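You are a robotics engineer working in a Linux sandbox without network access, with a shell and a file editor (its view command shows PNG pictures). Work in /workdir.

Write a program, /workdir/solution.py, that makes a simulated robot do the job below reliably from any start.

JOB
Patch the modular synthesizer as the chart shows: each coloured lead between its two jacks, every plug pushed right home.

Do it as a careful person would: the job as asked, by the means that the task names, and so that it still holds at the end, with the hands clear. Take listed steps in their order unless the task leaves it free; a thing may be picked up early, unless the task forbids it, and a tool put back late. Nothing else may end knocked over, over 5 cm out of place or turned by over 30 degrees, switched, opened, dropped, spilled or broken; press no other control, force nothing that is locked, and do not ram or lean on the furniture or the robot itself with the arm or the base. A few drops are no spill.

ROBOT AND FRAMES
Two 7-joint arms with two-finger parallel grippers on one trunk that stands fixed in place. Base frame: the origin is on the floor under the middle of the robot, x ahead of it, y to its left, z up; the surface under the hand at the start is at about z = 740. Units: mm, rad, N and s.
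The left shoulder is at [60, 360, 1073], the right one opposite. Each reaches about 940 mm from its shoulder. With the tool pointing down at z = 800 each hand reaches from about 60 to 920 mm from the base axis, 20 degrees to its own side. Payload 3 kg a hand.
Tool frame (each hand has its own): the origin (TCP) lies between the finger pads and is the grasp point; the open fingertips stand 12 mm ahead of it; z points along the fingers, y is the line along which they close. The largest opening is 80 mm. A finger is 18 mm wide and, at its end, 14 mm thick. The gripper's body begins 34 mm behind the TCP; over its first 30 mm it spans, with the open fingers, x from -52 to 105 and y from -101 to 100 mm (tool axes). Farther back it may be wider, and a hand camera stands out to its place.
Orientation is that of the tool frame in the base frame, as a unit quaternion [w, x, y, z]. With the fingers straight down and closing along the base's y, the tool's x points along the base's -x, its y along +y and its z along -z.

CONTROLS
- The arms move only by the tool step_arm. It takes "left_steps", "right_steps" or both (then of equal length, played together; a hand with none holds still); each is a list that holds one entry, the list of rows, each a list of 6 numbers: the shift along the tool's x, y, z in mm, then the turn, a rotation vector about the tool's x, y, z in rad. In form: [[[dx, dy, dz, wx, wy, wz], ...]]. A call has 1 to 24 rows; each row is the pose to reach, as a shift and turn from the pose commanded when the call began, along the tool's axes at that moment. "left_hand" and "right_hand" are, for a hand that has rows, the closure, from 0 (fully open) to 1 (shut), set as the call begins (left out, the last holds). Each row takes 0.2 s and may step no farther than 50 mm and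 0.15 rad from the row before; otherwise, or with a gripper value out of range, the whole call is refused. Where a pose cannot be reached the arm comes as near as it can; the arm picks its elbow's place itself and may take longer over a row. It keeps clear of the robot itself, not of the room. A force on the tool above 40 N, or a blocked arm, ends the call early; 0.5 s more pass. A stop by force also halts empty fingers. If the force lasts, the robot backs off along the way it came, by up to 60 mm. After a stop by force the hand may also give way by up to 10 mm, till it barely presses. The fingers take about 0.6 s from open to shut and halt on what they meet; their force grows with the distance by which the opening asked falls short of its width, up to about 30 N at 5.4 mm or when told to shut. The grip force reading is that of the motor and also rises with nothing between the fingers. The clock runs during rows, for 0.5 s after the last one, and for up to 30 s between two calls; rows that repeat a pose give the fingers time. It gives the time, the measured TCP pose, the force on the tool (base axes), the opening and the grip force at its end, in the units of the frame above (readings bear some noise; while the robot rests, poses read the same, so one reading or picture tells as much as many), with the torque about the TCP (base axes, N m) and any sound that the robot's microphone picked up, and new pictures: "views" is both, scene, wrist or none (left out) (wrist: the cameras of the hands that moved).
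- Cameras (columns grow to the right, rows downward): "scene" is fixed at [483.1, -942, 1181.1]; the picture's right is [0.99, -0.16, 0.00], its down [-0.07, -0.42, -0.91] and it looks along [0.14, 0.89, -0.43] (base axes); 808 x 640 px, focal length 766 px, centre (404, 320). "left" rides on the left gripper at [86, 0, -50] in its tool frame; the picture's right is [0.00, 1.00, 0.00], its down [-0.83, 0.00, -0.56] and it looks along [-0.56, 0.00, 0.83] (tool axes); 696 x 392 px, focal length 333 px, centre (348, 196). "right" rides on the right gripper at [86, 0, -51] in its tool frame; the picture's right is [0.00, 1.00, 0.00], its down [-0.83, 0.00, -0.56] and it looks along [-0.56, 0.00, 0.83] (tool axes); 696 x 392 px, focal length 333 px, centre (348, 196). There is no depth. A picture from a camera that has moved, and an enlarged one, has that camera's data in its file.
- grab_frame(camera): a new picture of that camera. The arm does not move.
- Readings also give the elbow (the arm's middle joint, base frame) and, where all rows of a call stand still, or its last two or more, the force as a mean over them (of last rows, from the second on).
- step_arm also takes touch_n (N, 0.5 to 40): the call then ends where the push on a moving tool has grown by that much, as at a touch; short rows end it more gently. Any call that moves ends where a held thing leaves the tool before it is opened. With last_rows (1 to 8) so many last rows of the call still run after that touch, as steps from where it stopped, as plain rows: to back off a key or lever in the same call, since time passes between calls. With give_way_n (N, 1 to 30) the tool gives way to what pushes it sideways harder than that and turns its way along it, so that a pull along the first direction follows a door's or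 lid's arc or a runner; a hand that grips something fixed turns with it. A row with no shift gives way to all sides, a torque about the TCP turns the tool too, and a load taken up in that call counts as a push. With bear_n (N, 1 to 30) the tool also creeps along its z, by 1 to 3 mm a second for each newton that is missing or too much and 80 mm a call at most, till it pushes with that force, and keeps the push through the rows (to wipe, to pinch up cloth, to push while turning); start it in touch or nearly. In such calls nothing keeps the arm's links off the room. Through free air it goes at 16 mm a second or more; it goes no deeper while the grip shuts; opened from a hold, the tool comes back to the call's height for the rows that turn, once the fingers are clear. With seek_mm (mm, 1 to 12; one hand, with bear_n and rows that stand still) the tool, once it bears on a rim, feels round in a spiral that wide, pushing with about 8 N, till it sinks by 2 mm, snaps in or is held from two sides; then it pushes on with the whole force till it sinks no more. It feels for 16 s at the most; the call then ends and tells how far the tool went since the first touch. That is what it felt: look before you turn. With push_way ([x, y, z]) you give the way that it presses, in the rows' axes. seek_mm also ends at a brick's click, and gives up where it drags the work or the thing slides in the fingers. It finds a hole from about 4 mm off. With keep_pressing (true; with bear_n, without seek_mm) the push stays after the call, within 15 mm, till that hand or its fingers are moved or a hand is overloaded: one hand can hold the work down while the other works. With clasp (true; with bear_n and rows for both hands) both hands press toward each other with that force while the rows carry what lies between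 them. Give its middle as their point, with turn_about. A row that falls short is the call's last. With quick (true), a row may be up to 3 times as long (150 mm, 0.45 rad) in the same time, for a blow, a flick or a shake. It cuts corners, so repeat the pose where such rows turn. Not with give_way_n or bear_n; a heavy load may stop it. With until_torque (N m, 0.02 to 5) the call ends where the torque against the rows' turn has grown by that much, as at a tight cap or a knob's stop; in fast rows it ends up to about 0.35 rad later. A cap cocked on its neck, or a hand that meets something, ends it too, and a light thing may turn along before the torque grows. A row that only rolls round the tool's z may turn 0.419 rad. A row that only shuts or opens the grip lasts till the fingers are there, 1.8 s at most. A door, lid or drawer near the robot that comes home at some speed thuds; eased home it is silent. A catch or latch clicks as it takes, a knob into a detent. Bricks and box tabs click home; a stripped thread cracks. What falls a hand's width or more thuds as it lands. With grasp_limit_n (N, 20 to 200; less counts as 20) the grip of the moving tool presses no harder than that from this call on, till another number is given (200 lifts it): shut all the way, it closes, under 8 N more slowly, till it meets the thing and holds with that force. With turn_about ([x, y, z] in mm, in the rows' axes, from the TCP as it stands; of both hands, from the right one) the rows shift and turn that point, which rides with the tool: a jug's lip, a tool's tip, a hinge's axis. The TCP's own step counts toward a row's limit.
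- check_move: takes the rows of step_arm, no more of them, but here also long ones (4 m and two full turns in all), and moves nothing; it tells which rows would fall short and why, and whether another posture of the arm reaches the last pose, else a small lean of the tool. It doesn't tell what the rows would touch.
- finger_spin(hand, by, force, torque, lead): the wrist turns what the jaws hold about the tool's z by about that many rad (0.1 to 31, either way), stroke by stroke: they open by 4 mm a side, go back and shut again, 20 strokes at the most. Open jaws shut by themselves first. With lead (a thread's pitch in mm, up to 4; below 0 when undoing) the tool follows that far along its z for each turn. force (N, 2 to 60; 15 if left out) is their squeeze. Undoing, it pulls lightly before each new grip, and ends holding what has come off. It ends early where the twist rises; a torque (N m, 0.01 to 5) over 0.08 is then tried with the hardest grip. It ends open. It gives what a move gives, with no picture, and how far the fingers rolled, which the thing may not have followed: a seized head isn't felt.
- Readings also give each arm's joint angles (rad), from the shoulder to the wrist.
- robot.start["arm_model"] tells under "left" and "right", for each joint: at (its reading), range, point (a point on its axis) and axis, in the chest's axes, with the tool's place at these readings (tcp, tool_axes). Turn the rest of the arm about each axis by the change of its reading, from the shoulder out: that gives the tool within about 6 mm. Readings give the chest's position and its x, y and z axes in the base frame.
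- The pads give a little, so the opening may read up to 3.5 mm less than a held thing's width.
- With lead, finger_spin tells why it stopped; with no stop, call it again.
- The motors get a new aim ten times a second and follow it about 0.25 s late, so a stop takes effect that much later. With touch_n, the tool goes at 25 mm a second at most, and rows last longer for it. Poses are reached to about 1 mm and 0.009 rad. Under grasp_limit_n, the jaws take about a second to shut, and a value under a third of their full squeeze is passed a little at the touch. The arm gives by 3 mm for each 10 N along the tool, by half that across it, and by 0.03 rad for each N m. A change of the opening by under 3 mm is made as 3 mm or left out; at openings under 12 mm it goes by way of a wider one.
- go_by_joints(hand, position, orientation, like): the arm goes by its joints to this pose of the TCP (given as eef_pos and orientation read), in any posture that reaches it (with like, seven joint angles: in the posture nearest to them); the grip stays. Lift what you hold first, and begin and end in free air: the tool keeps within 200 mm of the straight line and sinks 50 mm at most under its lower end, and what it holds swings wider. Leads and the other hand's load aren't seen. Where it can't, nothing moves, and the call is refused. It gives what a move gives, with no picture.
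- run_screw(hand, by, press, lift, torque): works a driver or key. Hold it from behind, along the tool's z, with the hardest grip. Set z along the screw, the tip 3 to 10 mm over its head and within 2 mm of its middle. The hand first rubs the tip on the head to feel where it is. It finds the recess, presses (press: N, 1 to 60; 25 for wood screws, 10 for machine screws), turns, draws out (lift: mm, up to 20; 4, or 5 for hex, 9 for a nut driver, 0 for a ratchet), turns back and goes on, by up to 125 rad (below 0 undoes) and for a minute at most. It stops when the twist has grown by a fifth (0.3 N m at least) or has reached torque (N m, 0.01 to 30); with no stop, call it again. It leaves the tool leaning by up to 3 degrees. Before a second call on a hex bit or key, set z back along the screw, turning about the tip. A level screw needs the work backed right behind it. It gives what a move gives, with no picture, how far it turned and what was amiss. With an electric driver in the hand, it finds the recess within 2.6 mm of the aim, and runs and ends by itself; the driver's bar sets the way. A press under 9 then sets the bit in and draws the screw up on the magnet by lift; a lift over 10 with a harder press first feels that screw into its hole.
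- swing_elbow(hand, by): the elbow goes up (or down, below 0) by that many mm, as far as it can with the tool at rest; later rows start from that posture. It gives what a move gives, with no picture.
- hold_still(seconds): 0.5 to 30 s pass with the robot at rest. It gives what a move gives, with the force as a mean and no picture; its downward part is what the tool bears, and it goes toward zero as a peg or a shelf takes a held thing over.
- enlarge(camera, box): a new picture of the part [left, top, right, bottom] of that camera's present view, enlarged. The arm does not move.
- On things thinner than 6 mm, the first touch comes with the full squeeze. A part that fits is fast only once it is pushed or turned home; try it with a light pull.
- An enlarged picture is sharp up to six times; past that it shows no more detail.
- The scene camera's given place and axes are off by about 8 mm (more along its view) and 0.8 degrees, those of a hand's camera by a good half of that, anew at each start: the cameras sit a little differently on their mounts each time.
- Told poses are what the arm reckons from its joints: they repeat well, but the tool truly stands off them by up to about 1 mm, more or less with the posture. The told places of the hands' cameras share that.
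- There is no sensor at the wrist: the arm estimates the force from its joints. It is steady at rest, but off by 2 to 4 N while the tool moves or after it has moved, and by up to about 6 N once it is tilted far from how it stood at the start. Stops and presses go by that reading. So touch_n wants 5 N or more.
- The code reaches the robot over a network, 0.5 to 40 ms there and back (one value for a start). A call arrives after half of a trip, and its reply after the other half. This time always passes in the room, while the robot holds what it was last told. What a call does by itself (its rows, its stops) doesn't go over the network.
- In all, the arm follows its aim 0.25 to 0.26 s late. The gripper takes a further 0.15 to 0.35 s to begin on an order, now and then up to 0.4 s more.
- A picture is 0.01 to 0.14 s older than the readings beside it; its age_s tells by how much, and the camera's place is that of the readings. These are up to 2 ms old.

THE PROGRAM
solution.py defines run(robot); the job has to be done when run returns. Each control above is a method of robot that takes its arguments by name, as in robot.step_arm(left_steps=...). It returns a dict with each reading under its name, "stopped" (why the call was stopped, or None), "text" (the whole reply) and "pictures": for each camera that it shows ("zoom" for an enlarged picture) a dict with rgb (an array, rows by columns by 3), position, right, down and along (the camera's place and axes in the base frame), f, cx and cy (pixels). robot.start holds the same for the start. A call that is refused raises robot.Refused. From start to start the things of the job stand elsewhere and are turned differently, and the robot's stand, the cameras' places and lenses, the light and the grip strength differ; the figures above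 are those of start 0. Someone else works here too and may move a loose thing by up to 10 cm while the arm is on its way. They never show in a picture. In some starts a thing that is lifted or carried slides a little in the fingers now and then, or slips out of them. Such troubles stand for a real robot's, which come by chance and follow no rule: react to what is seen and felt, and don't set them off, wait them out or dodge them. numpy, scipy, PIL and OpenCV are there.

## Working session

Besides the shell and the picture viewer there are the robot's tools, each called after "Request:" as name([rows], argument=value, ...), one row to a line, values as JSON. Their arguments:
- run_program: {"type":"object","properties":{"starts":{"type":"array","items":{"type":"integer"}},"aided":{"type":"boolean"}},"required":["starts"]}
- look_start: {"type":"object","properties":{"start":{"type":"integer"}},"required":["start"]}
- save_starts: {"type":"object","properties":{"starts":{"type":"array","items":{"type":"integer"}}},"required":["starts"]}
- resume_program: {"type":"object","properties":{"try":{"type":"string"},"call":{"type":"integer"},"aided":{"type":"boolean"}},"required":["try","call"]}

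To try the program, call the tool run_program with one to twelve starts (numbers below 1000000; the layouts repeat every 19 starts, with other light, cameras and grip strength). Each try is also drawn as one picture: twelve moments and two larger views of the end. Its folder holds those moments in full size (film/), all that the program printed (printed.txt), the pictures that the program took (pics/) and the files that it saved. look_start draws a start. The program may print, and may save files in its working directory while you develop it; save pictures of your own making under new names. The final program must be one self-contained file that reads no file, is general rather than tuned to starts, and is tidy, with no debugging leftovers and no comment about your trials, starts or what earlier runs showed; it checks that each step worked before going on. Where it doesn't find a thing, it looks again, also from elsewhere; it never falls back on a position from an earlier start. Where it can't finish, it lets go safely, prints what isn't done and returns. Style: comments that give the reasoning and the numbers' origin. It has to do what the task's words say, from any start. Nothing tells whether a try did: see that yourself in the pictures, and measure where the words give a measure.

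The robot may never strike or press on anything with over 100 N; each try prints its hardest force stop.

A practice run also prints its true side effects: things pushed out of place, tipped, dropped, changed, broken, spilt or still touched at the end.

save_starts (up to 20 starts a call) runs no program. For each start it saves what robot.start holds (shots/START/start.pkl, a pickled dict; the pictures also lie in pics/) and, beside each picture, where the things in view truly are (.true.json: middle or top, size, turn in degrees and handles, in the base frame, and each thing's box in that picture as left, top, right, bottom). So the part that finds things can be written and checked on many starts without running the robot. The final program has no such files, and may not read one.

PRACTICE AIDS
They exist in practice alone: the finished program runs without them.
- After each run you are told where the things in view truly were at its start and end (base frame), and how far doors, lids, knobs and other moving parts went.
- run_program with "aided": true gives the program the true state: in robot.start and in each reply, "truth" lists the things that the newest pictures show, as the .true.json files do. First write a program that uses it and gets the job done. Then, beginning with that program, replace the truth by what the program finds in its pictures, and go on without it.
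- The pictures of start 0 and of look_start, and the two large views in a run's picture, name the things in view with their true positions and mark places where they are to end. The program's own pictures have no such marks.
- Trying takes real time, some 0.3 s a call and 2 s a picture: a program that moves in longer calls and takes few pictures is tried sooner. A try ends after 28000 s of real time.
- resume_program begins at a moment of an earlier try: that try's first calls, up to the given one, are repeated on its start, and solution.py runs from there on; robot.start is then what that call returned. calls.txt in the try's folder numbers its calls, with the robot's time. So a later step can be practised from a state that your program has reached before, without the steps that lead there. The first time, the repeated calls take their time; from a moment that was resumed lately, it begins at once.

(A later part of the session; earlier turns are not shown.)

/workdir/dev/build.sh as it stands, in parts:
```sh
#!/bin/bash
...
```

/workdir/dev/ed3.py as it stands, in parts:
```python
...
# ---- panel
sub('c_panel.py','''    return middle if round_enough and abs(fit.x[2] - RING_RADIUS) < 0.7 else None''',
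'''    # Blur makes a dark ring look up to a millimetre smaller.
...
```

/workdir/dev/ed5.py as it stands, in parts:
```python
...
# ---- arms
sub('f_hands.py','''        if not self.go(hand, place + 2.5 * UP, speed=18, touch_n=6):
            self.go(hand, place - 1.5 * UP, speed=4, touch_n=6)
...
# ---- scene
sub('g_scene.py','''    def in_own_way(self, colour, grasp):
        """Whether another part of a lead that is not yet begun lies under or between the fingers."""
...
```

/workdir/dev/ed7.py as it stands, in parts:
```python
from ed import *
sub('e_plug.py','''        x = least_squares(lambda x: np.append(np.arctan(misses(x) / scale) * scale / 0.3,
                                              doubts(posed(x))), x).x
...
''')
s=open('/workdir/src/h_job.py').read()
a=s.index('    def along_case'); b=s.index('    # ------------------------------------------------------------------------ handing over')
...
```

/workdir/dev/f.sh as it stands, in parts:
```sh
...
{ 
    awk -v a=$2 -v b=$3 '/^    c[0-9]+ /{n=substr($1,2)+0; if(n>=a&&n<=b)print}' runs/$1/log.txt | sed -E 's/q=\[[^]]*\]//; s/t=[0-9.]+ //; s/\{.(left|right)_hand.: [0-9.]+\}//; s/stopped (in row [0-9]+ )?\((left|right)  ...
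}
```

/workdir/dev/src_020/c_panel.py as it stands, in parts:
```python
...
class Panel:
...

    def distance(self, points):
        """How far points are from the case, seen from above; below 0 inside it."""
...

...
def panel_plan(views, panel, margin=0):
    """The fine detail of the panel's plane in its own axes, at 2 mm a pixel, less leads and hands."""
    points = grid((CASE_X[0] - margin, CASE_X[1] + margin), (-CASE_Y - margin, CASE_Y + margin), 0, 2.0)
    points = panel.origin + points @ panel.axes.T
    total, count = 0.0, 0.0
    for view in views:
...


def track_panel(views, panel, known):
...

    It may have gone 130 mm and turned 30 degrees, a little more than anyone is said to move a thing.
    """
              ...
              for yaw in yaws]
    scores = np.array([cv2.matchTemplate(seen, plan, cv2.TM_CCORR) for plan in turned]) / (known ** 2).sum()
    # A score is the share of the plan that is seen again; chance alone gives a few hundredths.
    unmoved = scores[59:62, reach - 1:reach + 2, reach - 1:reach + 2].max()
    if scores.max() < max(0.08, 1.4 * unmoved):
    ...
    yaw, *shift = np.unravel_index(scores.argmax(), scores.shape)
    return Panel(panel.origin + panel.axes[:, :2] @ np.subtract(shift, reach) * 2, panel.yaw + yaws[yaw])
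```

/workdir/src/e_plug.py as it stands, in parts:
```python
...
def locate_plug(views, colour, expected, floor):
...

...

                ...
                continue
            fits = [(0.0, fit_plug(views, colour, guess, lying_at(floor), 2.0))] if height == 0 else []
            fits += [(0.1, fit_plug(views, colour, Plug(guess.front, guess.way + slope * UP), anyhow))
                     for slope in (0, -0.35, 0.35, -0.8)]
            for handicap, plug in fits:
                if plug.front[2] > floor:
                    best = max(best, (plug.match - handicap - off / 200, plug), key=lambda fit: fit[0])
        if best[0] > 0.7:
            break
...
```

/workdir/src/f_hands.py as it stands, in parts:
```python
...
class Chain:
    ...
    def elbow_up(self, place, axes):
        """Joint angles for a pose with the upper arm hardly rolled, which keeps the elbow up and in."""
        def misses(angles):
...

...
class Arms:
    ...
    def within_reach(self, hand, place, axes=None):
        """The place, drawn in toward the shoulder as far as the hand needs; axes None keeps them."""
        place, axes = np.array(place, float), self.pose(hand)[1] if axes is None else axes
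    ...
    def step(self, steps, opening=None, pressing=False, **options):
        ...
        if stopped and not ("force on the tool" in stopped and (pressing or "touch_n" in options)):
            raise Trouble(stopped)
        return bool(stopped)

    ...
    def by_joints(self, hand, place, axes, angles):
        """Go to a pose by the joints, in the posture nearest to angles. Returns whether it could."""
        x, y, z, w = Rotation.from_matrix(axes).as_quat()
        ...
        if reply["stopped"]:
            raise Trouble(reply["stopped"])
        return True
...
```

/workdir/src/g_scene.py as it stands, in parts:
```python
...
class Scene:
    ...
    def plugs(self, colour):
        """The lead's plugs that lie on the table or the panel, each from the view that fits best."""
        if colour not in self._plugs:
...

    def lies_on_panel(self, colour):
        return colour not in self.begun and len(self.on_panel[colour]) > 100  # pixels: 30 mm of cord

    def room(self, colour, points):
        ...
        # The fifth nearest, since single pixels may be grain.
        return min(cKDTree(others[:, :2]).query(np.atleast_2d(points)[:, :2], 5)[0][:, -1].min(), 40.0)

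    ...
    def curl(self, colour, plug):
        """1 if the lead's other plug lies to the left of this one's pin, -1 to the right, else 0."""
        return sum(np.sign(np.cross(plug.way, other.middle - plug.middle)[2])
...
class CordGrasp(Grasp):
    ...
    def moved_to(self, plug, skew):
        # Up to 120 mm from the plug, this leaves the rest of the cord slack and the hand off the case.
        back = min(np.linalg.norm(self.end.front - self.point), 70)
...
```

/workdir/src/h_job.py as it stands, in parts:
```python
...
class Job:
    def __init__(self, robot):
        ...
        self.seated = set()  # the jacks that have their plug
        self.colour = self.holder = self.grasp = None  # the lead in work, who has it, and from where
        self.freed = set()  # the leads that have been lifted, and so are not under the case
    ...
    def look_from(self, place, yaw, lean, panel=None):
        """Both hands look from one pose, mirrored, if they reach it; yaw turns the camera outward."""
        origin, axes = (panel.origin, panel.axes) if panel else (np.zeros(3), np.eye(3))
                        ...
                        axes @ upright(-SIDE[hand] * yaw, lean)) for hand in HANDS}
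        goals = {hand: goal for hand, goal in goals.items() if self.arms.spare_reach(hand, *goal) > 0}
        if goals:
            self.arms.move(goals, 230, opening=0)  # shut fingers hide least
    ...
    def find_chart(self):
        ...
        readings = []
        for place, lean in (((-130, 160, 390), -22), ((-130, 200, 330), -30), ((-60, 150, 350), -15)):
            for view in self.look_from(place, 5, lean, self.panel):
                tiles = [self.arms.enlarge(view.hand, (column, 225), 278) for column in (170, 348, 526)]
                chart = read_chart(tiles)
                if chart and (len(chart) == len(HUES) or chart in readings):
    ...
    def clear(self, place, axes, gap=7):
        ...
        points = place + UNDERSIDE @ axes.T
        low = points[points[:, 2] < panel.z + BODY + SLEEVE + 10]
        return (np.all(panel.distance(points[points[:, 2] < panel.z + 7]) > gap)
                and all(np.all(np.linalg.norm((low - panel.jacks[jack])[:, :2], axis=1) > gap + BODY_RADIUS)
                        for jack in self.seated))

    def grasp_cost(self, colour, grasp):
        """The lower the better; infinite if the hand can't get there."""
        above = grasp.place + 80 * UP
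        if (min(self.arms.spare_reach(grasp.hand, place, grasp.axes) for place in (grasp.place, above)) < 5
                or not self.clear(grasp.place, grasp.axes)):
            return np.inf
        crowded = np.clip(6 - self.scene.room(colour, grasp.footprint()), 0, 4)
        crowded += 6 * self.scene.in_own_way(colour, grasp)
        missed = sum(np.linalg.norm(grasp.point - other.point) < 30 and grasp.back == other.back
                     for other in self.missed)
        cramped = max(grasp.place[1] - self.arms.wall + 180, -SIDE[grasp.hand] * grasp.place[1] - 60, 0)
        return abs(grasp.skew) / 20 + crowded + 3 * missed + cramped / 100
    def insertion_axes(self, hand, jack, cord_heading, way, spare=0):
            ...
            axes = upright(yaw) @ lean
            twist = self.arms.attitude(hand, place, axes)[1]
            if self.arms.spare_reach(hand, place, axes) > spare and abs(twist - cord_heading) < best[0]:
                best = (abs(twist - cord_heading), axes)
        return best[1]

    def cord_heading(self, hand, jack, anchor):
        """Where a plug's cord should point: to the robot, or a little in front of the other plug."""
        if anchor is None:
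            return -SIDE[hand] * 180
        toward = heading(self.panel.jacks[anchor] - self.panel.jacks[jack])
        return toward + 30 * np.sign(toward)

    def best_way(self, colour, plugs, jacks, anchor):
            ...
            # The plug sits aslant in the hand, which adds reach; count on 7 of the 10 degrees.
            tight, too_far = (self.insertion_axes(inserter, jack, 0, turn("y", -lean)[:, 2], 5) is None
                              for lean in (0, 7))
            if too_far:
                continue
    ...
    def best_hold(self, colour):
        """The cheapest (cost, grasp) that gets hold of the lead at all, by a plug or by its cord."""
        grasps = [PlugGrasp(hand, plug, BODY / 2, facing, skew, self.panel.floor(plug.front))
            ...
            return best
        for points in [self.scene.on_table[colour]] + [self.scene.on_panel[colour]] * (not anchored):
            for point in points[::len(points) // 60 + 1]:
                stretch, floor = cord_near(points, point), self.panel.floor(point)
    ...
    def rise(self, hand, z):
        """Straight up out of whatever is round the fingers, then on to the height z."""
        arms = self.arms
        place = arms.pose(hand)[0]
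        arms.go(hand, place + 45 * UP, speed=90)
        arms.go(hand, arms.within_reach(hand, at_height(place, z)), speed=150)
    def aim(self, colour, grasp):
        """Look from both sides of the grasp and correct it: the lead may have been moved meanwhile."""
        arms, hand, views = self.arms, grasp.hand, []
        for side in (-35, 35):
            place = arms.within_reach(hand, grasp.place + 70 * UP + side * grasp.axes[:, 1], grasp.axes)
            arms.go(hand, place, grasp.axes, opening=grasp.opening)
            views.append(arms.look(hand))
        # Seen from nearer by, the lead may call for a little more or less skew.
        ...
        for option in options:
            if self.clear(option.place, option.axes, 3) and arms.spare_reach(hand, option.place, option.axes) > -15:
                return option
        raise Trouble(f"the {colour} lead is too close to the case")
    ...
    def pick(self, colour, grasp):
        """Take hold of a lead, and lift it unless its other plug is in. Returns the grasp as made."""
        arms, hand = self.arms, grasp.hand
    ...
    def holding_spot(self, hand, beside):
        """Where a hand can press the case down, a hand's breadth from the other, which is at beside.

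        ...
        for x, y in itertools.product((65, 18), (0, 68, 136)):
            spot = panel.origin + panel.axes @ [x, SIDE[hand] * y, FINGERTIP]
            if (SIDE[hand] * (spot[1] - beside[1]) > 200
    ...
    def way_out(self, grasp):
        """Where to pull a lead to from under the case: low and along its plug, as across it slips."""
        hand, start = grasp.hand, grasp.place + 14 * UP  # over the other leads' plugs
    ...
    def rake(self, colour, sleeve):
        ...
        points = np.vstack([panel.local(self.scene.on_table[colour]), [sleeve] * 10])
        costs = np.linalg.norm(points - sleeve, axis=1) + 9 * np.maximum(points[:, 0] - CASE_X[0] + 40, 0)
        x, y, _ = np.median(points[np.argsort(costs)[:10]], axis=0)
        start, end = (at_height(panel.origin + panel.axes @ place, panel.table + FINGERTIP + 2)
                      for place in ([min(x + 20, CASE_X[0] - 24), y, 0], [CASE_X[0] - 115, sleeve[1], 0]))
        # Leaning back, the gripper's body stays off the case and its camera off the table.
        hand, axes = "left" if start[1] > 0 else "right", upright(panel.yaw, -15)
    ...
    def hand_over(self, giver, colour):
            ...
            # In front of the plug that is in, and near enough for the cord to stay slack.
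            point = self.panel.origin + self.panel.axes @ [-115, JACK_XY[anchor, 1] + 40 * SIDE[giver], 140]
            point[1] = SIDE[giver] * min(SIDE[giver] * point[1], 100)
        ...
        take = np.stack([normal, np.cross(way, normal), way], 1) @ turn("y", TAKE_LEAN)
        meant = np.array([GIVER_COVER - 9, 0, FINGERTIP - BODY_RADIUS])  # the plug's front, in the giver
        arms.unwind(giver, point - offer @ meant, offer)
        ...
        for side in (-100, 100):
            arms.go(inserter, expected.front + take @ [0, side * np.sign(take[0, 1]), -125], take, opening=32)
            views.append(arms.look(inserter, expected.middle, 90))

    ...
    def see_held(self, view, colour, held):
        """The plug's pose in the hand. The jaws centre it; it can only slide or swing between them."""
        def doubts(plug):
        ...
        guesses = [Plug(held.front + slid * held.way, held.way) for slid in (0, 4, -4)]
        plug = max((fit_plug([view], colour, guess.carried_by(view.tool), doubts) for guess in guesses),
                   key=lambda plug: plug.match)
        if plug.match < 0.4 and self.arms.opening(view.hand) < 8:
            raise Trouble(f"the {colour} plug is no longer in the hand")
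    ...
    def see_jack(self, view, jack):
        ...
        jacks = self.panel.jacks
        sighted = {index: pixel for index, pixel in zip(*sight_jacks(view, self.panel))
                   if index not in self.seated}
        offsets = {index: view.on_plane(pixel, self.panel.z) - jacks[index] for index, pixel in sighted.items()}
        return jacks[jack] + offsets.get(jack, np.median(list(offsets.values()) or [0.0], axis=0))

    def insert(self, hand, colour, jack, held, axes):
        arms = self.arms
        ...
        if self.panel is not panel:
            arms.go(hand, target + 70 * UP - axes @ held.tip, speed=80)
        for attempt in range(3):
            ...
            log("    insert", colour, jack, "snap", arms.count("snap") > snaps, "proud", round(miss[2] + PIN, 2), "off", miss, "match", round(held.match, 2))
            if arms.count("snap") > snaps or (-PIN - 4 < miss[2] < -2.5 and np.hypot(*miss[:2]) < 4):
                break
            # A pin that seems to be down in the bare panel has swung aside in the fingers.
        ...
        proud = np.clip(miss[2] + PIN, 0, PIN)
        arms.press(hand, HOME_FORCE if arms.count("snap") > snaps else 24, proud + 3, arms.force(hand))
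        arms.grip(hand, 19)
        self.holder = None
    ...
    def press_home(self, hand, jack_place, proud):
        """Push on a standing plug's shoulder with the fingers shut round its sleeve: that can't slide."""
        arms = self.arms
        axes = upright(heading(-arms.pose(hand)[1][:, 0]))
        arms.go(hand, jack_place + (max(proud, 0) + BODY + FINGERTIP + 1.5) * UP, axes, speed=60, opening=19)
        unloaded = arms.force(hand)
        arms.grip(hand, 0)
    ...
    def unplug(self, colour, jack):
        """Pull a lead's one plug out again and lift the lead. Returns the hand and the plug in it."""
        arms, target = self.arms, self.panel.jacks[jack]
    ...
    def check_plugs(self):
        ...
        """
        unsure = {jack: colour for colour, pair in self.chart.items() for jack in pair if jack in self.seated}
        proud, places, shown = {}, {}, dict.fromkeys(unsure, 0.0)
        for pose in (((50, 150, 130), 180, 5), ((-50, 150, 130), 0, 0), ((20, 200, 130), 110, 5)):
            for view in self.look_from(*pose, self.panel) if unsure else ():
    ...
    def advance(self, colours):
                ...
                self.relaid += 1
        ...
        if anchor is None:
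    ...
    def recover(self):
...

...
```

```bash
cd /workdir/dev; rm -rf src_023; cp -r ../src src_023; cat > ed8.py <<'E'
from ed import *
C,E_,F,G,H='c_panel.py','e_plug.py','f_hands.py','g_scene.py','h_job.py'
sub(C,'''    def distance(self, points):''','''    def place(self, local):
        return self.origin + np.asarray(local, float) @ self.axes.T

    def distance(self, points):''')
sub(C,'''    """The fine detail of the panel's plane in its own axes, at 2 mm a pixel, less leads and hands."""
    points = grid((CASE_X[0] - margin, CASE_X[1] + margin), (-CASE_Y - margin, CASE_Y + margin), 0, 2.0)
    points = panel.origin + points @ panel.axes.T
''','''    """The panel's fine detail in its own axes, at 2 mm a pixel, without leads and hands."""
    wider = np.array([-margin, margin])
    points = panel.place(grid(CASE_X + wider, (-CASE_Y, CASE_Y) + wider, 0, 2.0))
''')
sub(C,"It may have gone 130 mm and turned 30 degrees, a little more than anyone is said to move a thing.",
      "It may have gone 130 mm and turned 30 degrees: the task says that things are moved by up to 100.")
sub(C,'''    scores = np.array([cv2.matchTemplate(seen, plan, cv2.TM_CCORR) for plan in turned]) / (known ** 2).sum()
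''','''    scores = np.array([cv2.matchTemplate(seen, plan, cv2.TM_CCORR) for plan in turned])
    scores /= (known ** 2).sum()
''')
sub(C,"    return Panel(panel.origin + panel.axes[:, :2] @ np.subtract(shift, reach) * 2, panel.yaw + yaws[yaw])",
      "    return Panel(panel.place([*2 * np.subtract(shift, reach), 0]), panel.yaw + yaws[yaw])")
sub(E_,'''            fits = [(0.0, fit_plug(views, colour, guess, lying_at(floor), 2.0))] if height == 0 else []
            fits += [(0.1, fit_plug(views, colour, Plug(guess.front, guess.way + slope * UP), anyhow))
                     for slope in (0, -0.35, 0.35, -0.8)]
            for handicap, plug in fits:
                if plug.front[2] > floor:
                    best = max(best, (plug.match - handicap - off / 200, plug), key=lambda fit: fit[0])
''','''            tipped = [Plug(guess.front, guess.way + slope * UP) for slope in (0, -0.35, 0.35, -0.8)]
            # A free fit can bend to the pictures, so it has to match better than a flat one.
            fits = [(0.1, fit_plug(views, colour, plug, anyhow)) for plug in tipped]
            if height == 0:
                fits.append((0.0, fit_plug(views, colour, guess, lying_at(floor), 2.0)))
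            for handicap, plug in fits:
                score = plug.match - handicap - off / 200
                if plug.front[2] > floor and score > best[0]:
                    best = (score, plug)
''')
sub(F,'"""Joint angles for a pose with the upper arm hardly rolled, which keeps the elbow up and in."""','"""Joint angles for a pose with the upper arm hardly rolled: the elbow is then up and in."""')
sub(F,'"""The place, drawn in toward the shoulder as far as the hand needs; axes None keeps them."""','"""The place, drawn toward the shoulder as far as the hand needs; axes None keeps them."""')
sub(F,'"""Go to a pose by the joints, in the posture nearest to angles. Returns whether it could."""','"""Go to a pose by the joints, in the posture nearest to angles. Returns whether it did."""')
sub(F,'''            raise Trouble(stopped)
''','''            raise Trouble(f"a move was {stopped}")
''')
sub(F,'''            raise Trouble(reply["stopped"])''','''            raise Trouble(f"a move was {reply['stopped']}")''')
between(G,'''        """The lead's plugs that lie on the table or the panel, each''','''    def lies_on_panel''','''        """The lead's plugs that lie on the table or the panel, each as it fits best in a view."""
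        if colour not in self._plugs:
            panel, distinct = self.panel, []
            found = [plug for view in self.views for plug in find_plugs(view, colour, panel.table)
                     if panel.distance(plug.front) > 0 and panel.in_work_area(plug.front)]
            if self.lies_on_panel(colour):
                found += [plug for view in self.views for plug in find_plugs(view, colour, panel.z)
                          if panel.distance(plug.front) < -16 and plug.match > 0.75]
            for plug in sorted(found, key=lambda plug: -plug.match):
                if all(np.linalg.norm(plug.middle - known.middle) > 18 for known in distinct):
                    distinct.append(plug)
            self._plugs[colour] = distinct[:2]
        return self._plugs[colour]

''')
sub(G,'''        return colour not in self.begun and len(self.on_panel[colour]) > 100  # pixels: 30 mm of cord''',
'''        """Whether a loose lead shows on the panel with 100 pixels, which is 30 mm of cord."""
        return colour not in self.begun and len(self.on_panel[colour]) > 100''')
sub(G,'''        return min(cKDTree(others[:, :2]).query(np.atleast_2d(points)[:, :2], 5)[0][:, -1].min(), 40.0)''',
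'''        gaps = cKDTree(others[:, :2]).query(np.atleast_2d(points)[:, :2], 5)[0][:, -1]
        return min(gaps.min(), 40.0)''')
sub(G,'''"""1 if the lead's other plug lies to the left of this one's pin, -1 to the right, else 0."""''','''"""1 if the lead's other plug lies left of where this one points, -1 if right, else 0."""''')
sub(G,"# Up to 120 mm from the plug, this leaves the rest of the cord slack and the hand off the case.","# Held up to 120 mm from its plug, the cord stays slack and the hand off the case.")
sub(H,"  # the lead in work, who has it, and from where","  # the lead in work, who has it, from where")
sub(H,'"""Both hands look from one pose, mirrored, if they reach it; yaw turns the camera outward."""','"""Both hands look from one pose, mirrored, if they reach it; yaw turns them outward."""')
sub(H,'''        goals = {hand: goal for hand, goal in goals.items() if self.arms.spare_reach(hand, *goal) > 0}''',
'''        goals = {hand: goals[hand] for hand in HANDS if self.arms.spare_reach(hand, *goals[hand]) > 0}'''.replace("if self.arms.spare_reach","\n                 if self.arms.spare_reach").replace("HANDS \n","HANDS\n"))
sub(H,'''        for place, lean in (((-130, 160, 390), -22), ((-130, 200, 330), -30), ((-60, 150, 350), -15)):
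            for view in self.look_from(place, 5, lean, self.panel):
                tiles = [self.arms.enlarge(view.hand, (column, 225), 278) for column in (170, 348, 526)]
''','''        # The chart leans on a stand behind the case; leaning back, the cameras look ahead at it.
        for place, lean in (((-130, 160, 390), -22), ((-130, 200, 330), -30),
                            ((-60, 150, 350), -15)):
            for view in self.look_from(place, 5, lean, self.panel):
                tiles = [self.arms.enlarge(view.hand, (column, 225), 278)
                         for column in (170, 348, 526)]
''')
sub(H,'''        low = points[points[:, 2] < panel.z + BODY + SLEEVE + 10]
        return (np.all(panel.distance(points[points[:, 2] < panel.z + 7]) > gap)
                and all(np.all(np.linalg.norm((low - panel.jacks[jack])[:, :2], axis=1) > gap + BODY_RADIUS)
                        for jack in self.seated))
''','''        low = points[points[:, 2] < panel.z + BODY + SLEEVE + 10]
        to_plugs = np.linalg.norm((low[:, None] - panel.jacks[list(self.seated)])[..., :2], axis=2)
        return (np.all(panel.distance(points[points[:, 2] < panel.z + 7]) > gap)
                and np.all(to_plugs > gap + BODY_RADIUS))
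''')
sub(H,'''        """The lower the better; infinite if the hand can't get there."""
        above = grasp.place + 80 * UP
        if (min(self.arms.spare_reach(grasp.hand, place, grasp.axes) for place in (grasp.place, above)) < 5
                or not self.clear(grasp.place, grasp.axes)):
            return np.inf
''','''        """The lower the better; infinite if the hand can't get there.

        Costs are scaled so that 2.5 is worth the extra round that laying a lead anew takes.
        """
        hand, place, axes = grasp.hand, grasp.place, grasp.axes
        if (min(self.arms.spare_reach(hand, place + rise * UP, axes) for rise in (0, 80)) < 5
                or not self.clear(place, axes)):
            return np.inf
''')
sub(H,"max(grasp.place[1] - self.arms.wall + 180, -SIDE[grasp.hand] * grasp.place[1] - 60, 0)","max(place[1] - self.arms.wall + 180, -SIDE[hand] * place[1] - 60, 0)")
sub(H,'''            twist = self.arms.attitude(hand, place, axes)[1]
            if self.arms.spare_reach(hand, place, axes) > spare and abs(twist - cord_heading) < best[0]:
                best = (abs(twist - cord_heading), axes)
''','''            off = abs(self.arms.attitude(hand, place, axes)[1] - cord_heading)
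            if self.arms.spare_reach(hand, place, axes) > spare and off < best[0]:
                best = (off, axes)
''')
sub(H,'''"""Where a plug's cord should point: to the robot, or a little in front of the other plug."""''','''"""Where a plug's cord should point: to the robot, or just in front of the other plug."""''')
sub(H,'''            tight, too_far = (self.insertion_axes(inserter, jack, 0, turn("y", -lean)[:, 2], 5) is None
                              for lean in (0, 7))
''','''            ways = [turn("y", -lean)[:, 2] for lean in (0, 7)]
            tight, too_far = (self.insertion_axes(inserter, jack, 0, way, 5) is None for way in ways)
'''.replace("tight, too_far = (self.insertion_axes(inserter, jack, 0, way, 5) is None for way in ways)","tight, too_far = (self.insertion_axes(inserter, jack, 0, way, 5) is None\n                              for way in ways)"))
sub(H,'"""The cheapest (cost, grasp) that gets hold of the lead at all, by a plug or by its cord."""','"""The cheapest (cost, grasp) that gets hold of the lead at all, by plug or by cord."""')
sub(H,'''        for points in [self.scene.on_table[colour]] + [self.scene.on_panel[colour]] * (not anchored):
''','''        on_table, on_panel = self.scene.on_table[colour], self.scene.on_panel[colour]
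        for points in [on_table] if anchored else [on_table, on_panel]:
''')
sub(H,'"""Look from both sides of the grasp and correct it: the lead may have been moved meanwhile."""','"""Look from both sides of the grasp and correct it: the lead may have been moved since."""')
sub(H,'''            place = arms.within_reach(hand, grasp.place + 70 * UP + side * grasp.axes[:, 1], grasp.axes)
            arms.go(hand, place, grasp.axes, opening=grasp.opening)
''','''            place = grasp.place + 70 * UP + side * grasp.axes[:, 1]
            arms.go(hand, arms.within_reach(hand, place, grasp.axes), grasp.axes,
                    opening=grasp.opening)
''')
sub(H,'''            if self.clear(option.place, option.axes, 3) and arms.spare_reach(hand, option.place, option.axes) > -15:
''','''            pose = option.place, option.axes
            if self.clear(*pose, 3) and arms.spare_reach(hand, *pose) > -15:
''')
sub(H,'"""Take hold of a lead, and lift it unless its other plug is in. Returns the grasp as made."""','"""Take hold of a lead, and lift it unless its other plug is in. Returns the grasp made."""')
sub(H,'''"""Where a hand can press the case down, a hand's breadth from the other, which is at beside.''','''"""Where a hand can press the case down, 200 mm clear of the other, which is at beside.''')
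sub(H,"spot = panel.origin + panel.axes @ [x, SIDE[hand] * y, FINGERTIP]","spot = panel.place([x, SIDE[hand] * y, FINGERTIP])")
sub(H,'"""Where to pull a lead to from under the case: low and along its plug, as across it slips."""','"""Where to pull a lead to from under the case: low, and along its plug lest it slip."""')
sub(H,'''        costs = np.linalg.norm(points - sleeve, axis=1) + 9 * np.maximum(points[:, 0] - CASE_X[0] + 40, 0)
        x, y, _ = np.median(points[np.argsort(costs)[:10]], axis=0)
        start, end = (at_height(panel.origin + panel.axes @ place, panel.table + FINGERTIP + 2)
                      for place in ([min(x + 20, CASE_X[0] - 24), y, 0], [CASE_X[0] - 115, sleeve[1], 0]))
''','''        too_near = np.maximum(points[:, 0] - CASE_X[0] + 40, 0)
        costs = np.linalg.norm(points - sleeve, axis=1) + 9 * too_near
        x, y, _ = np.median(points[np.argsort(costs)[:10]], axis=0)
        start = panel.place([min(x + 20, CASE_X[0] - 24), y, FINGERTIP + 2 - CASE_HEIGHT])
        end = panel.place([CASE_X[0] - 115, sleeve[1], 0])
''')
sub(H,"point = self.panel.origin + self.panel.axes @ [-115, JACK_XY[anchor, 1] + 40 * SIDE[giver], 140]","point = self.panel.place([-115, JACK_XY[anchor, 1] + 40 * SIDE[giver], 140])")
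sub(H,"  # the plug's front, in the giver","  # the plug's front in the giver".replace("the plug's front in the giver","its front, in the giver"))
sub(H,'''            arms.go(inserter, expected.front + take @ [0, side * np.sign(take[0, 1]), -125], take, opening=32)
''','''            place = expected.front + take @ [0, side * np.sign(take[0, 1]), -125]
            arms.go(inserter, place, take, opening=32)
''')
sub(H,'''"""The plug's pose in the hand. The jaws centre it; it can only slide or swing between them."""''','''"""The plug's pose in the hand. The jaws centre it; it can only slide or swing in them."""''')
sub(H,'''        plug = max((fit_plug([view], colour, guess.carried_by(view.tool), doubts) for guess in guesses),
                   key=lambda plug: plug.match)
''','''        fits = [fit_plug([view], colour, guess.carried_by(view.tool), doubts) for guess in guesses]
        plug = max(fits, key=lambda plug: plug.match)
''')
sub(H,'''        sighted = {index: pixel for index, pixel in zip(*sight_jacks(view, self.panel))
                   if index not in self.seated}
        offsets = {index: view.on_plane(pixel, self.panel.z) - jacks[index] for index, pixel in sighted.items()}
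''','''        offsets = {index: view.on_plane(pixel, self.panel.z) - jacks[index]
                   for index, pixel in zip(*sight_jacks(view, self.panel))
                   if index not in self.seated}
''')
sub(H,'''        arms = self.arms
        arms.go(hand, self.panel.jacks[jack] + 70 * UP - axes @ held.tip, axes, speed=110)  # over the plugs
''','''        """Put the held plug's pin on the jack by sight, let it find the hole, and push it home."""
        arms = self.arms
        over = 70 * UP - axes @ held.tip  # the pin then passes over the plugs that are in
        arms.go(hand, self.panel.jacks[jack] + over, axes, speed=110)
''')
sub(H,"arms.go(hand, target + 70 * UP - axes @ held.tip, speed=80)","arms.go(hand, target + over, speed=80)")
sub(H,'''            if arms.count("snap") > snaps or (-PIN - 4 < miss[2] < -2.5 and np.hypot(*miss[:2]) < 4):
''','''            in_hole = -PIN - 4 < miss[2] < -2.5 and np.hypot(*miss[:2]) < 4
            if in_hole or arms.count("snap") > snaps:
''')
sub(H,'''        arms.press(hand, HOME_FORCE if arms.count("snap") > snaps else 24, proud + 3, arms.force(hand))
''','''        force = HOME_FORCE if arms.count("snap") > snaps else 24  # all that the pads pass on
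        arms.press(hand, force, proud + 3, arms.force(hand))
''')
sub(H,'''"""Push on a standing plug's shoulder with the fingers shut round its sleeve: that can't slide."""''','''"""Push on a standing plug's shoulder, fingers shut round its sleeve: that can't slide."""''')
sub(H,'''        arms.go(hand, jack_place + (max(proud, 0) + BODY + FINGERTIP + 1.5) * UP, axes, speed=60, opening=19)
''','''        place = jack_place + (max(proud, 0) + BODY + FINGERTIP + 1.5) * UP
        arms.go(hand, place, axes, speed=60, opening=19)
''')
sub(H,'''"""Pull a lead's one plug out again and lift the lead. Returns the hand and the plug in it."""''','''"""Pull a lead's one plug out again and lift it. Returns the hand and the plug in it."""''')
sub(H,'''        unsure = {jack: colour for colour, pair in self.chart.items() for jack in pair if jack in self.seated}
''','''        unsure = {jack: colour for colour, pair in self.chart.items()
                  for jack in pair if jack in self.seated}
''')
sub(H,'''                return self.lay_out(grasp.hand, colour) if anchor is None else self.drag_out(colour, grasp)
''','''                if anchor is None:
                    return self.lay_out(grasp.hand, colour)
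                return self.drag_out(colour, grasp)
''')
sub(H,'''            colours = [colour for colour in self.left_to_do() if self.tries[colour] < TRIES_PER_LEAD]
''','''            colours = [colour for colour in self.left_to_do()
                       if self.tries[colour] < TRIES_PER_LEAD]
''')
sub(H,'''                except (Trouble, self.arms.robot.Refused) as trouble:
                    log("TROUBLE in recovery", trouble)
''','''                except (Trouble, self.arms.robot.Refused) as trouble:
                    log("TROUBLE in recovery", trouble)
                    print(f"While freeing the {hand} hand, {trouble}.")
''')
E
python3 ed8.py; cd ..; awk 'length>100{print substr(FILENAME,5,1)":"FNR":"$0}' src/*.py | grep -v ' log('; dev/build.sh; python3 -m pyflakes solution.py 2>/dev/null; grep -h "stopped" runs/020_start*/log.txt | sed -E 's/.*(stopped.*)/\1/' | sed -E 's/[0-9.]+/N/g' | sort | uniq -c | sort -rn | head; cat dev/rp.py
```

```text
1834 solution.py
     75 stopped in row N (left hand): it sank and bears again, or is held from two sides; the commanded pose is now the measured one
     66 stopped in row N (right hand): it sank and bears again, or is held from two sides; the commanded pose is now the measured one
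     44 stopped in row N (left hand): the force on the tool changed by as much as was asked; the commanded pose now lies on the row's line
     39 stopped in row N (right hand): the force on the tool changed by as much as was asked; the commanded pose now lies on the row's lin
     13 stopped in row N (left hand): the arm was blocked (forearm on something outside); the commanded pose is now the measured one
      6 stopped in row N (right hand): the force on the tool passed its limit at N N (the readings are from after the stop); the commande
      4 stopped in row N (right hand): the force on the tool passed its limit at N N (the readings are from after the stop); the commanded pose is now the measured one
      4 stopped in row N (left hand): the force on the tool passed its limit at N N (the readings are from after the stop); the commanded
      3 stopped in row N (left hand): the force on the tool passed its limit at N N (the readings are from after the stop); the commanded pose is now the measured one
      2 stopped in row N (left hand): the held thing left the tool; the commanded pose is now the measured one
"""replay the planner on recorded rounds: python3 rp.py run [rounds]"""
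from tl import *
import _all
_all.log=lambda *a:None
class R:
    Refused=Exception
    def __init__(s,n): s.start=pickle.load(open(f'/workdir/shots/{n%19}/start.pkl','rb'))
def job_at(run,r):
    n=int(run.split('start')[1]); job=Job(R(n)); txt=rounds(run)[r]
    c=int(re.search(r'after call (\d+)',txt)[1]); st=pickle.load(open(f'/workdir/runs/{run}/state{c:04d}.pkl','rb'))
    job.panel=Panel(*st['panel']); job.plan=st['plan']; job.chart=st['chart']; job.seated=st['seated']; job.tries=st['tries']; job.arms.wall=st['wall'] if st['wall']<1e4 else 560
    job.freed={c for c in job.chart if job.anchor(c) is not None}|set(st.get('freed',()))
    vs=[load(run,k) for k in views_of(run,r,'survey')]
    if not vs: return None,None
    job.panel=track_panel(vs[:2],job.panel,job.plan)
    job.scene=Scene(vs,job.panel,[c for c in job.chart if job.anchor(c) is not None])
    return job,txt
if __name__=='__main__':
    run=sys.argv[1]
    for r in [int(a) for a in sys.argv[2:]] or range(1,len(rounds(run))):
        job,txt=job_at(run,r)
        if not job: continue
        t=time.time(); cols=job.left_to_do(); cols=[c for c in cols if job.anchor(c) is not None][:1] or cols
        c,g,j=job.choose(cols)
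        old=re.search(r'ROUND (.*)',txt); old=re.sub(r'array|[(),\'\[\]]|\.\d+','',old[1]) if old else ''
        new=f"{c} j{j} "+(f"{g.hand[0]} {g.point[:2].round()} h{heading(g.way):.0f} sk{g.skew} back{g.back} cost{job.grasp_cost(c,g):.1f}" if g else '-')
        print(run[4:],r,new,'| old',re.sub(' +',' ',old)[:60],f'{time.time()-t:.1f}s')
```

```bash
cd /workdir; grep -c "blocked" runs/020_start*/log.txt; grep -h "blocked" runs/020_start*/log.txt | grep '^    c' | cut -c1-170 | head -14; cd dev; python3 rp.py 020_start19 1 2 3; python3 rp.py 020_start29 1 2
```

```text
runs/020_start1/log.txt:0
runs/020_start11/log.txt:15
runs/020_start13/log.txt:0
runs/020_start19/log.txt:0
runs/020_start21/log.txt:0
runs/020_start25/log.txt:0
runs/020_start29/log.txt:0
runs/020_start33/log.txt:0
runs/020_start4/log.txt:0
runs/020_start7/log.txt:0
runs/020_start8/log.txt:0
runs/020_start9/log.txt:0
    c246 t=490.6 trail L p=[ 622.8  328.3 1009.5] F=[1.2 0.4 1.5] op=10.3 q=[ 1.8 -0.3 -1.8  2.2 -0.3  0.7 -3.4] ey=430   stopped in row 4 (left hand): the arm was blocke
    c248 t=491.6 lift L p=[ 623.2  326.1 1015.1] F=[0.9 0.4 1.2] op=10.3 q=[ 1.8 -0.3 -1.7  2.2 -0.3  0.8 -3.4] ey=430   stopped in row 3 (left hand): the arm was blocked
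    c250 t=494.6 withdraw L p=[ 622.1  321.6 1018.6] F=[1.6 0.  1.7] op=20.3 q=[ 1.8 -0.2 -1.7  2.2 -0.2  0.8 -3.5] ey=418   stopped in row 3 (left hand): the arm was blo
    c251 t=495.6 withdraw L p=[ 617.7  328.1 1041.5] F=[1.7 0.  0.3] op=20.3 q=[ 1.6 -0.2 -1.5  2.2 -0.3  0.8 -3.4] ey=430   stopped in row 1 (left hand): the arm was blo
    c253 t=498.3 withdraw L p=[ 616.5  325.3 1045.4] F=[1.4 0.6 1. ] op=20.3 q=[ 1.6 -0.2 -1.5  2.2 -0.2  0.8 -3.5] ey=418   stopped in row 3 (left hand): the arm was blo
    c254 t=500.0 withdraw L p=[ 613.   325.7 1057.9] F=[-0.2  0.   1.9] op=20.3 q=[ 1.5 -0.2 -1.4  2.2 -0.2  0.8 -3.5] ey=418   stopped in row 1 (left hand): the arm was 
    c634 t=1221.6 lift L p=[ 342.5  164.2 1084.9] F=[2.3 0.9 2.4] op=10.4 q=[ 0.6 -0.8  0.   2.8 -0.1  1.  -2.5] ey=448   stopped in row 18 (left hand): the arm was block
    c638 t=1225.6 lift L p=[ 345.8  163.2 1085. ] F=[1.7 1.2 2.9] op=10.4 q=[ 0.6 -0.7  0.   2.7 -0.1  1.  -2.4] ey=447   stopped in row 6 (left hand): the arm was blocke
    c640 t=1229.0 withdraw L p=[ 342.7  162.8 1095. ] F=[1.3 1.1 1.5] op=20.3 q=[ 0.6 -0.8  0.1  2.7 -0.1  1.  -2.5] ey=439   stopped in row 4 (left hand): the arm was bl
start19 1 purple j11 l [494. 128.] h166 sk0 back-0.5 cost0.0 | old purple anchor None jack 11 left 504. 166 746. 166 0 True pin 2.5s
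start19 2 purple j11 l [495. 128.] h164 sk0 back-0.5 cost0.0 | old purple anchor None jack 11 left 494 128 746. 164 0 True pinn 3.0s
start19 3 purple jNone l [508.  -9.] h-120 sk-40 backNone cost2.0 | old purple anchor 11 jack None None pinned False 0.8s
start29 1 green j1 r [ 530. -233.] h-156 sk0 back-0.5 cost0.0 | old green anchor None jack 1 right 545 -267 745 -156 0 True pinn 2.1s
start29 2 green jNone l [658.  28.] h-108 sk-68 backNone cost3.4 | old green anchor 1 jack None left 646. -10. 744 -105 -68 True pi 0.5s
```

```bash
cd /workdir; grep WALL runs/020_start11/log.txt; python3 - <<'E'
import pickle,glob
print(pickle.load(open(sorted(glob.glob('/workdir/runs/020_start11/state*.pkl'))[-1],'rb'))['wall']) if False else None
E
awk '/^    c[0-9]+ /{n=substr($1,2)+0; if((n>=232&&n<=260)||(n>=626&&n<=645))print}' runs/020_start11/log.txt | sed -E 's/t=[0-9.]+ //; s/\{.(left|right)_hand.: [0-9.]+\}//; s/ +/ /g' | cut -c1-150; diff dev/src_020/f_hands.py src/f_hands.py | head -120; python3 dev/sum.py 020_start11 | cut -c1-200
```

```text
 c232 hand_over L p=[ 555. 96. 1165.4] F=[-0.6 -1.4 1.1] op=31.9 q=[-0.5 -0.2 0.7 2.1 1.1 1.2 1.3] ey=318 
 c234 hand_over L p=[ 456.3 34.3 1150.3] F=[ 1.1 -0.9 -0.4] op=31.9 q=[-0.3 -0.5 0.7 2.4 1.3 1.2 1.3] ey=281 
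 c235 hand_over L p=[ 456.7 20.4 1114.1] F=[ 0.4 -0.1 -0.6] op=31.9 q=[-0.3 -0.4 0.8 2.4 1.3 1.1 1.3] ey=284 
 c236 hand_over L p=[ 456.1 17.8 1106.2] F=[-0.7 -0.6 1. ] op=31.9 q=[-0.3 -0.4 0.8 2.4 1.3 1. 1.3] ey=285 {'touch_n': 8} 
 c237 hand_over L p=[ 456.1 17.8 1106.2] F=[-0.8 -0.2 0.7] op=10.3 q=[-0.3 -0.4 0.8 2.4 1.3 1. 1.3] ey=285 
 c238 hand_over R p=[ 455.5 -6.2 1090.1] F=[-0.4 0. -2.7] op=30.2 q=[ 0.3 -0.2 0.3 2.4 1.2 0.8 -1.8] ey=-336 
 c239 hand_over R p=[ 455.8 -114.7 1115.9] F=[-0.2 -0.5 -3.5] op=30.2 q=[ 0.2 -0.4 0.1 2.5 1.1 1. -1.9] ey=-360 
 c240 unwind R p=[ 430.2 -469.8 1150.1] F=[ 1.1 -1.1 -0.4] op=30.2 q=[-0.5 -0.4 0.2 2.3 0. 1.5 -0.3] ey=-313 {'hand': 'right'} 
 c241 trail L p=[ 509.7 129.1 1098.9] F=[-0.2 -1.5 0.2] op=10.3 q=[-0.4 -0.3 0.6 2.3 0.9 1. -0.4] ey=301 
 c242 trail L p=[ 563.5 240.8 1091.6] F=[-0.2 0.1 0.4] op=10.3 q=[-0.3 -0.2 0.4 2.2 0.5 1. -2.1] ey=332 
 c243 trail L p=[ 617.1 353.2 1087.3] F=[1. 0.2 1.1] op=10.3 q=[ 1.1 -0.1 -1.1 2.1 -0. 0.9 -3.6] ey=394 
 c244 trail L p=[ 618.9 343.8 1024.6] F=[1. 0.3 1.6] op=10.3 q=[ 1.7 -0.1 -1.7 2.2 -0.1 0.8 -3.6] ey=403 
 c245 trail L p=[ 619. 344.1 1024.8] F=[0.9 0.6 1.6] op=10.3 q=[ 1.7 -0.1 -1.7 2.2 -0.1 0.8 -3.6] ey=403 {'hand': 'left', 'by': 150} 
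 c246 trail L p=[ 622.8 328.3 1009.5] F=[1.2 0.4 1.5] op=10.3 q=[ 1.8 -0.3 -1.8 2.2 -0.3 0.7 -3.4] ey=430 stopped in row 4 (left hand): the arm was bl
 c248 lift L p=[ 623.2 326.1 1015.1] F=[0.9 0.4 1.2] op=10.3 q=[ 1.8 -0.3 -1.7 2.2 -0.3 0.8 -3.4] ey=430 stopped in row 3 (left hand): the arm was blo
 c249 withdraw L p=[ 623.4 326.2 1015.5] F=[1.2 0.2 1.4] op=20.3 q=[ 1.8 -0.3 -1.7 2.2 -0.3 0.8 -3.4] ey=430 ['heard: thud'] 
 c250 withdraw L p=[ 622.1 321.6 1018.6] F=[1.6 0. 1.7] op=20.3 q=[ 1.8 -0.2 -1.7 2.2 -0.2 0.8 -3.5] ey=418 stopped in row 3 (left hand): the arm was 
 c251 withdraw L p=[ 617.7 328.1 1041.5] F=[1.7 0. 0.3] op=20.3 q=[ 1.6 -0.2 -1.5 2.2 -0.3 0.8 -3.4] ey=430 stopped in row 1 (left hand): the arm was 
 c252 withdraw L p=[ 617.5 327.8 1041.7] F=[ 1.5 -0.2 0.3] op=20.3 q=[ 1.6 -0.2 -1.5 2.2 -0.3 0.8 -3.4] ey=430 
 c253 withdraw L p=[ 616.5 325.3 1045.4] F=[1.4 0.6 1. ] op=20.3 q=[ 1.6 -0.2 -1.5 2.2 -0.2 0.8 -3.5] ey=418 stopped in row 3 (left hand): the arm was
 c254 withdraw L p=[ 613. 325.7 1057.9] F=[-0.2 0. 1.9] op=20.3 q=[ 1.5 -0.2 -1.4 2.2 -0.2 0.8 -3.5] ey=418 stopped in row 1 (left hand): the arm was 
 c255 look_from L p=[ 586.8 292.7 1054. ] F=[ 0.7 -1.4 2. ] op=0.0 q=[ 1.4 0.4 -1.4 1.9 0.4 1.4 -2. ] ey=249 {'left_hand': 1.0, 'right_hand': 1.0} 
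 c255 look_from R p=[ 494.8 -364.6 1100.2] F=[ 2.3 0.1 -0.5] op=0.0 q=[-0.4 -0.1 0.4 2.1 0. 1.6 -0.1] ey=-345 {'left_hand': 1.0, 'right_hand': 1.0} 
 c256 look_from L p=[ 560.3 260.2 1050.3] F=[-0.6 -2.5 0.9] op=0.0 q=[ 1.2 0.9 -1.5 1.7 0.7 2. -0.4] ey=156 {'left_hand': 1.0, 'right_hand': 1.0} 
 c256 look_from R p=[ 561. -259.6 1049.3] F=[ 1.1 -0.8 -1.7] op=0.0 q=[-0.3 0.3 0.5 1.7 -0. 1.7 0.2] ey=-367 {'left_hand': 1.0, 'right_hand': 1.0} 
 c259 look_from L p=[ 619.6 259.5 1049.9] F=[ 0.7 -0.9 1.2] op=0.0 q=[ 1.5 0.9 -1.7 2. 0.9 1.4 -0.4] ey=122 {'left_hand': 1.0, 'right_hand': 1.0} 
 c259 look_from R p=[ 619.3 -260.4 1050.5] F=[ 0.8 -0.7 -0.2] op=0.0 q=[-0.3 0.1 0.5 2. -0. 1. 0.2] ey=-353 {'left_hand': 1.0, 'right_hand': 1.0} 
 c626 unwind R p=[ 430.3 -469.9 1149.7] F=[1.1 0.2 1.6] op=0.0 q=[-0.5 -0.4 0.2 2.3 0. 1.5 -0.3] ey=-313 {'hand': 'right'} 
 c627 reach_over L p=[ 650. 212.7 1005. ] F=[ 0.7 -0.2 1.5] op=22.0 q=[ 0.6 0.4 -0.4 1.7 0.2 1.3 -1.4] ey=286 
 c628 reach_over L p=[742.6 166.1 963.1] F=[ 2.1 -0.1 1.9] op=22.0 q=[ 0.4 0.5 -0.1 1.7 0. 0.8 -2.9] ey=282 
 c629 reach_over L p=[769.8 166.9 873.1] F=[1.2 0.6 1. ] op=22.0 q=[ 0.4 0.7 -0.1 1.6 0.1 0.7 -2.9] ey=269 
 c630 unplug L p=[771. 166.4 817.7] F=[1.8 0.1 2.4] op=22.0 q=[ 0.4 0.8 -0.1 1.5 0.1 0.6 -2.9] ey=266 {'touch_n': 10} 
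 c631 unplug L p=[771.1 166.8 817.8] F=[2.2 1.2 2.9] op=10.4 q=[ 0.4 0.8 -0.1 1.5 0.1 0.6 -2.9] ey=266 
 c632 unplug L p=[770.3 164.9 847.9] F=[2. 1.3 1.1] op=10.4 q=[ 0.4 0.8 -0.1 1.6 0.1 0.6 -2.9] ey=265 ['heard: pop'] 
 c633 lift L p=[ 770.8 165.5 1085.9] F=[1.5 0.7 1.7] op=10.4 q=[ 0.4 0.5 -0.1 1.4 0. 1.1 -2.9] ey=286 
 c634 lift L p=[ 342.5 164.2 1084.9] F=[2.3 0.9 2.4] op=10.4 q=[ 0.6 -0.8 0. 2.8 -0.1 1. -2.5] ey=448 stopped in row 18 (left hand): the arm was block
 c636 lift L p=[ 420.4 164.6 1086. ] F=[ 1.4 -0.2 0.9] op=10.4 q=[ 0.6 -0.5 -0. 2.6 -0.1 0.9 -2.5] ey=409 
 c637 lift L p=[ 420.1 164.5 1085.9] F=[ 1.3 -0.3 0.9] op=10.4 q=[ 0.6 -0.5 -0. 2.6 -0.1 0.9 -2.5] ey=409 {'hand': 'left', 'by': 150} 
 c638 lift L p=[ 345.8 163.2 1085. ] F=[1.7 1.2 2.9] op=10.4 q=[ 0.6 -0.7 0. 2.7 -0.1 1. -2.4] ey=447 stopped in row 6 (left hand): the arm was blocke
 c639 withdraw L p=[ 345.4 163. 1085.1] F=[1.5 0.8 3.2] op=20.3 q=[ 0.6 -0.7 0. 2.7 -0.1 1. -2.4] ey=447 ['heard: thud'] 
 c640 withdraw L p=[ 342.7 162.8 1095. ] F=[1.3 1.1 1.5] op=20.3 q=[ 0.6 -0.8 0.1 2.7 -0.1 1. -2.5] ey=439 stopped in row 4 (left hand): the arm was b
 c641 withdraw L p=[ 336.5 163.2 1114.4] F=[1.3 0.5 0.4] op=20.3 q=[ 0.6 -0.8 0.1 2.7 -0.1 1.1 -2.5] ey=445 
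 c642 withdraw L p=[ 336.3 163.2 1115.2] F=[1.6 0. 1.3] op=20.3 q=[ 0.6 -0.8 0.1 2.7 -0.1 1.1 -2.5] ey=445 {'hand': 'left', 'by': 150} 
 c643 unwind L p=[ 430. 372.5 1149.9] F=[ 0.7 -1.5 1. ] op=20.3 q=[-0.3 -0.5 0.3 2.3 0.1 1.5 -0.1] ey=314 {'hand': 'left'} 
 c644 look_from L p=[ 559.5 259.3 1049.8] F=[ 1. -3.1 0.2] op=0.0 q=[-0.2 0.3 0.4 1.7 -0. 1.7 0.2] ey=362 {'left_hand': 1.0, 'right_hand': 1.0} 
 c644 look_from R p=[ 560.3 -260.6 1050.3] F=[1.4 0.4 0.9] op=0.0 q=[-0.3 0.3 0.5 1.7 -0. 1.7 0.2] ey=-368 {'left_hand': 1.0, 'right_hand': 1.0} 
41c41
<         """Joint angles for a pose with the upper arm hardly rolled, which keeps the elbow up and in."""
---
>         """Joint angles for a pose with the upper arm hardly rolled: the elbow is then up and in."""
130c130
<         """The place, drawn in toward the shoulder as far as the hand needs; axes None keeps them."""
---
>         """The place, drawn toward the shoulder as far as the hand needs; axes None keeps them."""
184c184
<             raise Trouble(stopped)
---
>             raise Trouble(f"a move was {stopped}")
191c191
<         """Go to a pose by the joints, in the posture nearest to angles. Returns whether it could."""
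---
>         """Go to a pose by the joints, in the posture nearest to angles. Returns whether it did."""
200c200
<             raise Trouble(reply["stopped"])
---
>             raise Trouble(f"a move was {reply['stopped']}")
220,221c220,222
<         if not self.go(hand, place + 2.5 * UP, speed=18, touch_n=6):
<             self.go(hand, place - 1.5 * UP, speed=4, touch_n=6)
---
>         if not (self.go(hand, place + 2.5 * UP, speed=18, touch_n=6)
>                 or self.go(hand, place - 1.5 * UP, speed=4, touch_n=6)):
>             self.strain[hand] = min(place[2] - 1.5 - self.pose(hand)[0][2], 0) * UP
225c226,229
<         self.step({hand: [np.zeros(6)] * 2}, opening)
---
>         for _ in range(3):
>             with contextlib.suppress(Trouble):  # a jolt as the pads meet something halts them
>                 self.step({hand: [np.zeros(6)] * 2}, opening)
>                 break
236c240
<         aim, snaps = start.copy(), self.count("snap")
---
>         aim, snaps = start + self.strain.get(hand, 0), self.count("snap")
#### 020_start11
r1 c24 green a- j1 R 563 -308 746 -167 0 plug PIN !! l:F40 N (readings are from after stop)
r2 c61 green a- j6 L 526 64 746 118 0 plug PIN !! r:F40 N (readings are from after stop)
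r3 c102 green a- j6 L 388 225 746 132 0 plug PIN !! right hand fell short of its goal
r4 c155 blue a- j15 L 564 338 746 -168 0 plug  !! right hand fell short of its goal
r5 c203 red a- j5 R 474 -368 746 -167 0 plug  !! l:blk-fore !! rec l:blk
r6 c254 purple a- j- L 771 301 742 102 0 cord  {refused} {refused} !! left hand fell short of its goal {refused} {refused} !! rec left hand fell short of its goal
r7 c295 red a- j10 L 639 365 746 76 0 plug  !! red lead is not where it was
r8 c320 red a- j10 L 589 334 746 175 0 plug  !! red plug does not sit right in left hand !! rec left hand fell short of its goal
r10 c423 yellow a2 j- L 674 303 746 91 0 plug 
r11 c446 yellow a2 j- L 692 348 746 86 0 plug 
r12 c465 yellow a2 j- L 725 357 746 75 0 plug 
r13 c484 yellow a2 j- L 661 333 746 95 0 plug 
r14 c503 yellow a2 j- -  [in F 5.92] ok
r15 c546 yellow a2 j- L 591 253 746 132 0 plug 
r16 c565 yellow a2 j- L 723 358 746 75 0 plug 
r17 c584 yellow a2 j- L 692 349 746 85 0 plug 
r18 c603 yellow a2 j- L 635 312 747 102 0 plug 
r19 c622 yellow a2 j- -  !! l:blk-fore !! rec l:blk-fore
r21 c707 red a- j- -  !! red lead lies nowhere that a hand can take it
r22 c727 red a- j- -  !! red lead lies nowhere that a hand can take it
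r23 c746 red a- j- -  !! red lead lies nowhere that a hand can take it
r24 c765 red a- j- -  !! red lead lies nowhere that a hand can take it
END seated [2] real 6045 s
```

```bash
cd /workdir; dev/build.sh dbg x2; rm -rf dev/src_024; cp -r src dev/src_024; df -h /workdir | tail -1
```

```text
1917 solution.py
/dev/vda        252G  6.7G   75G   9% /
```

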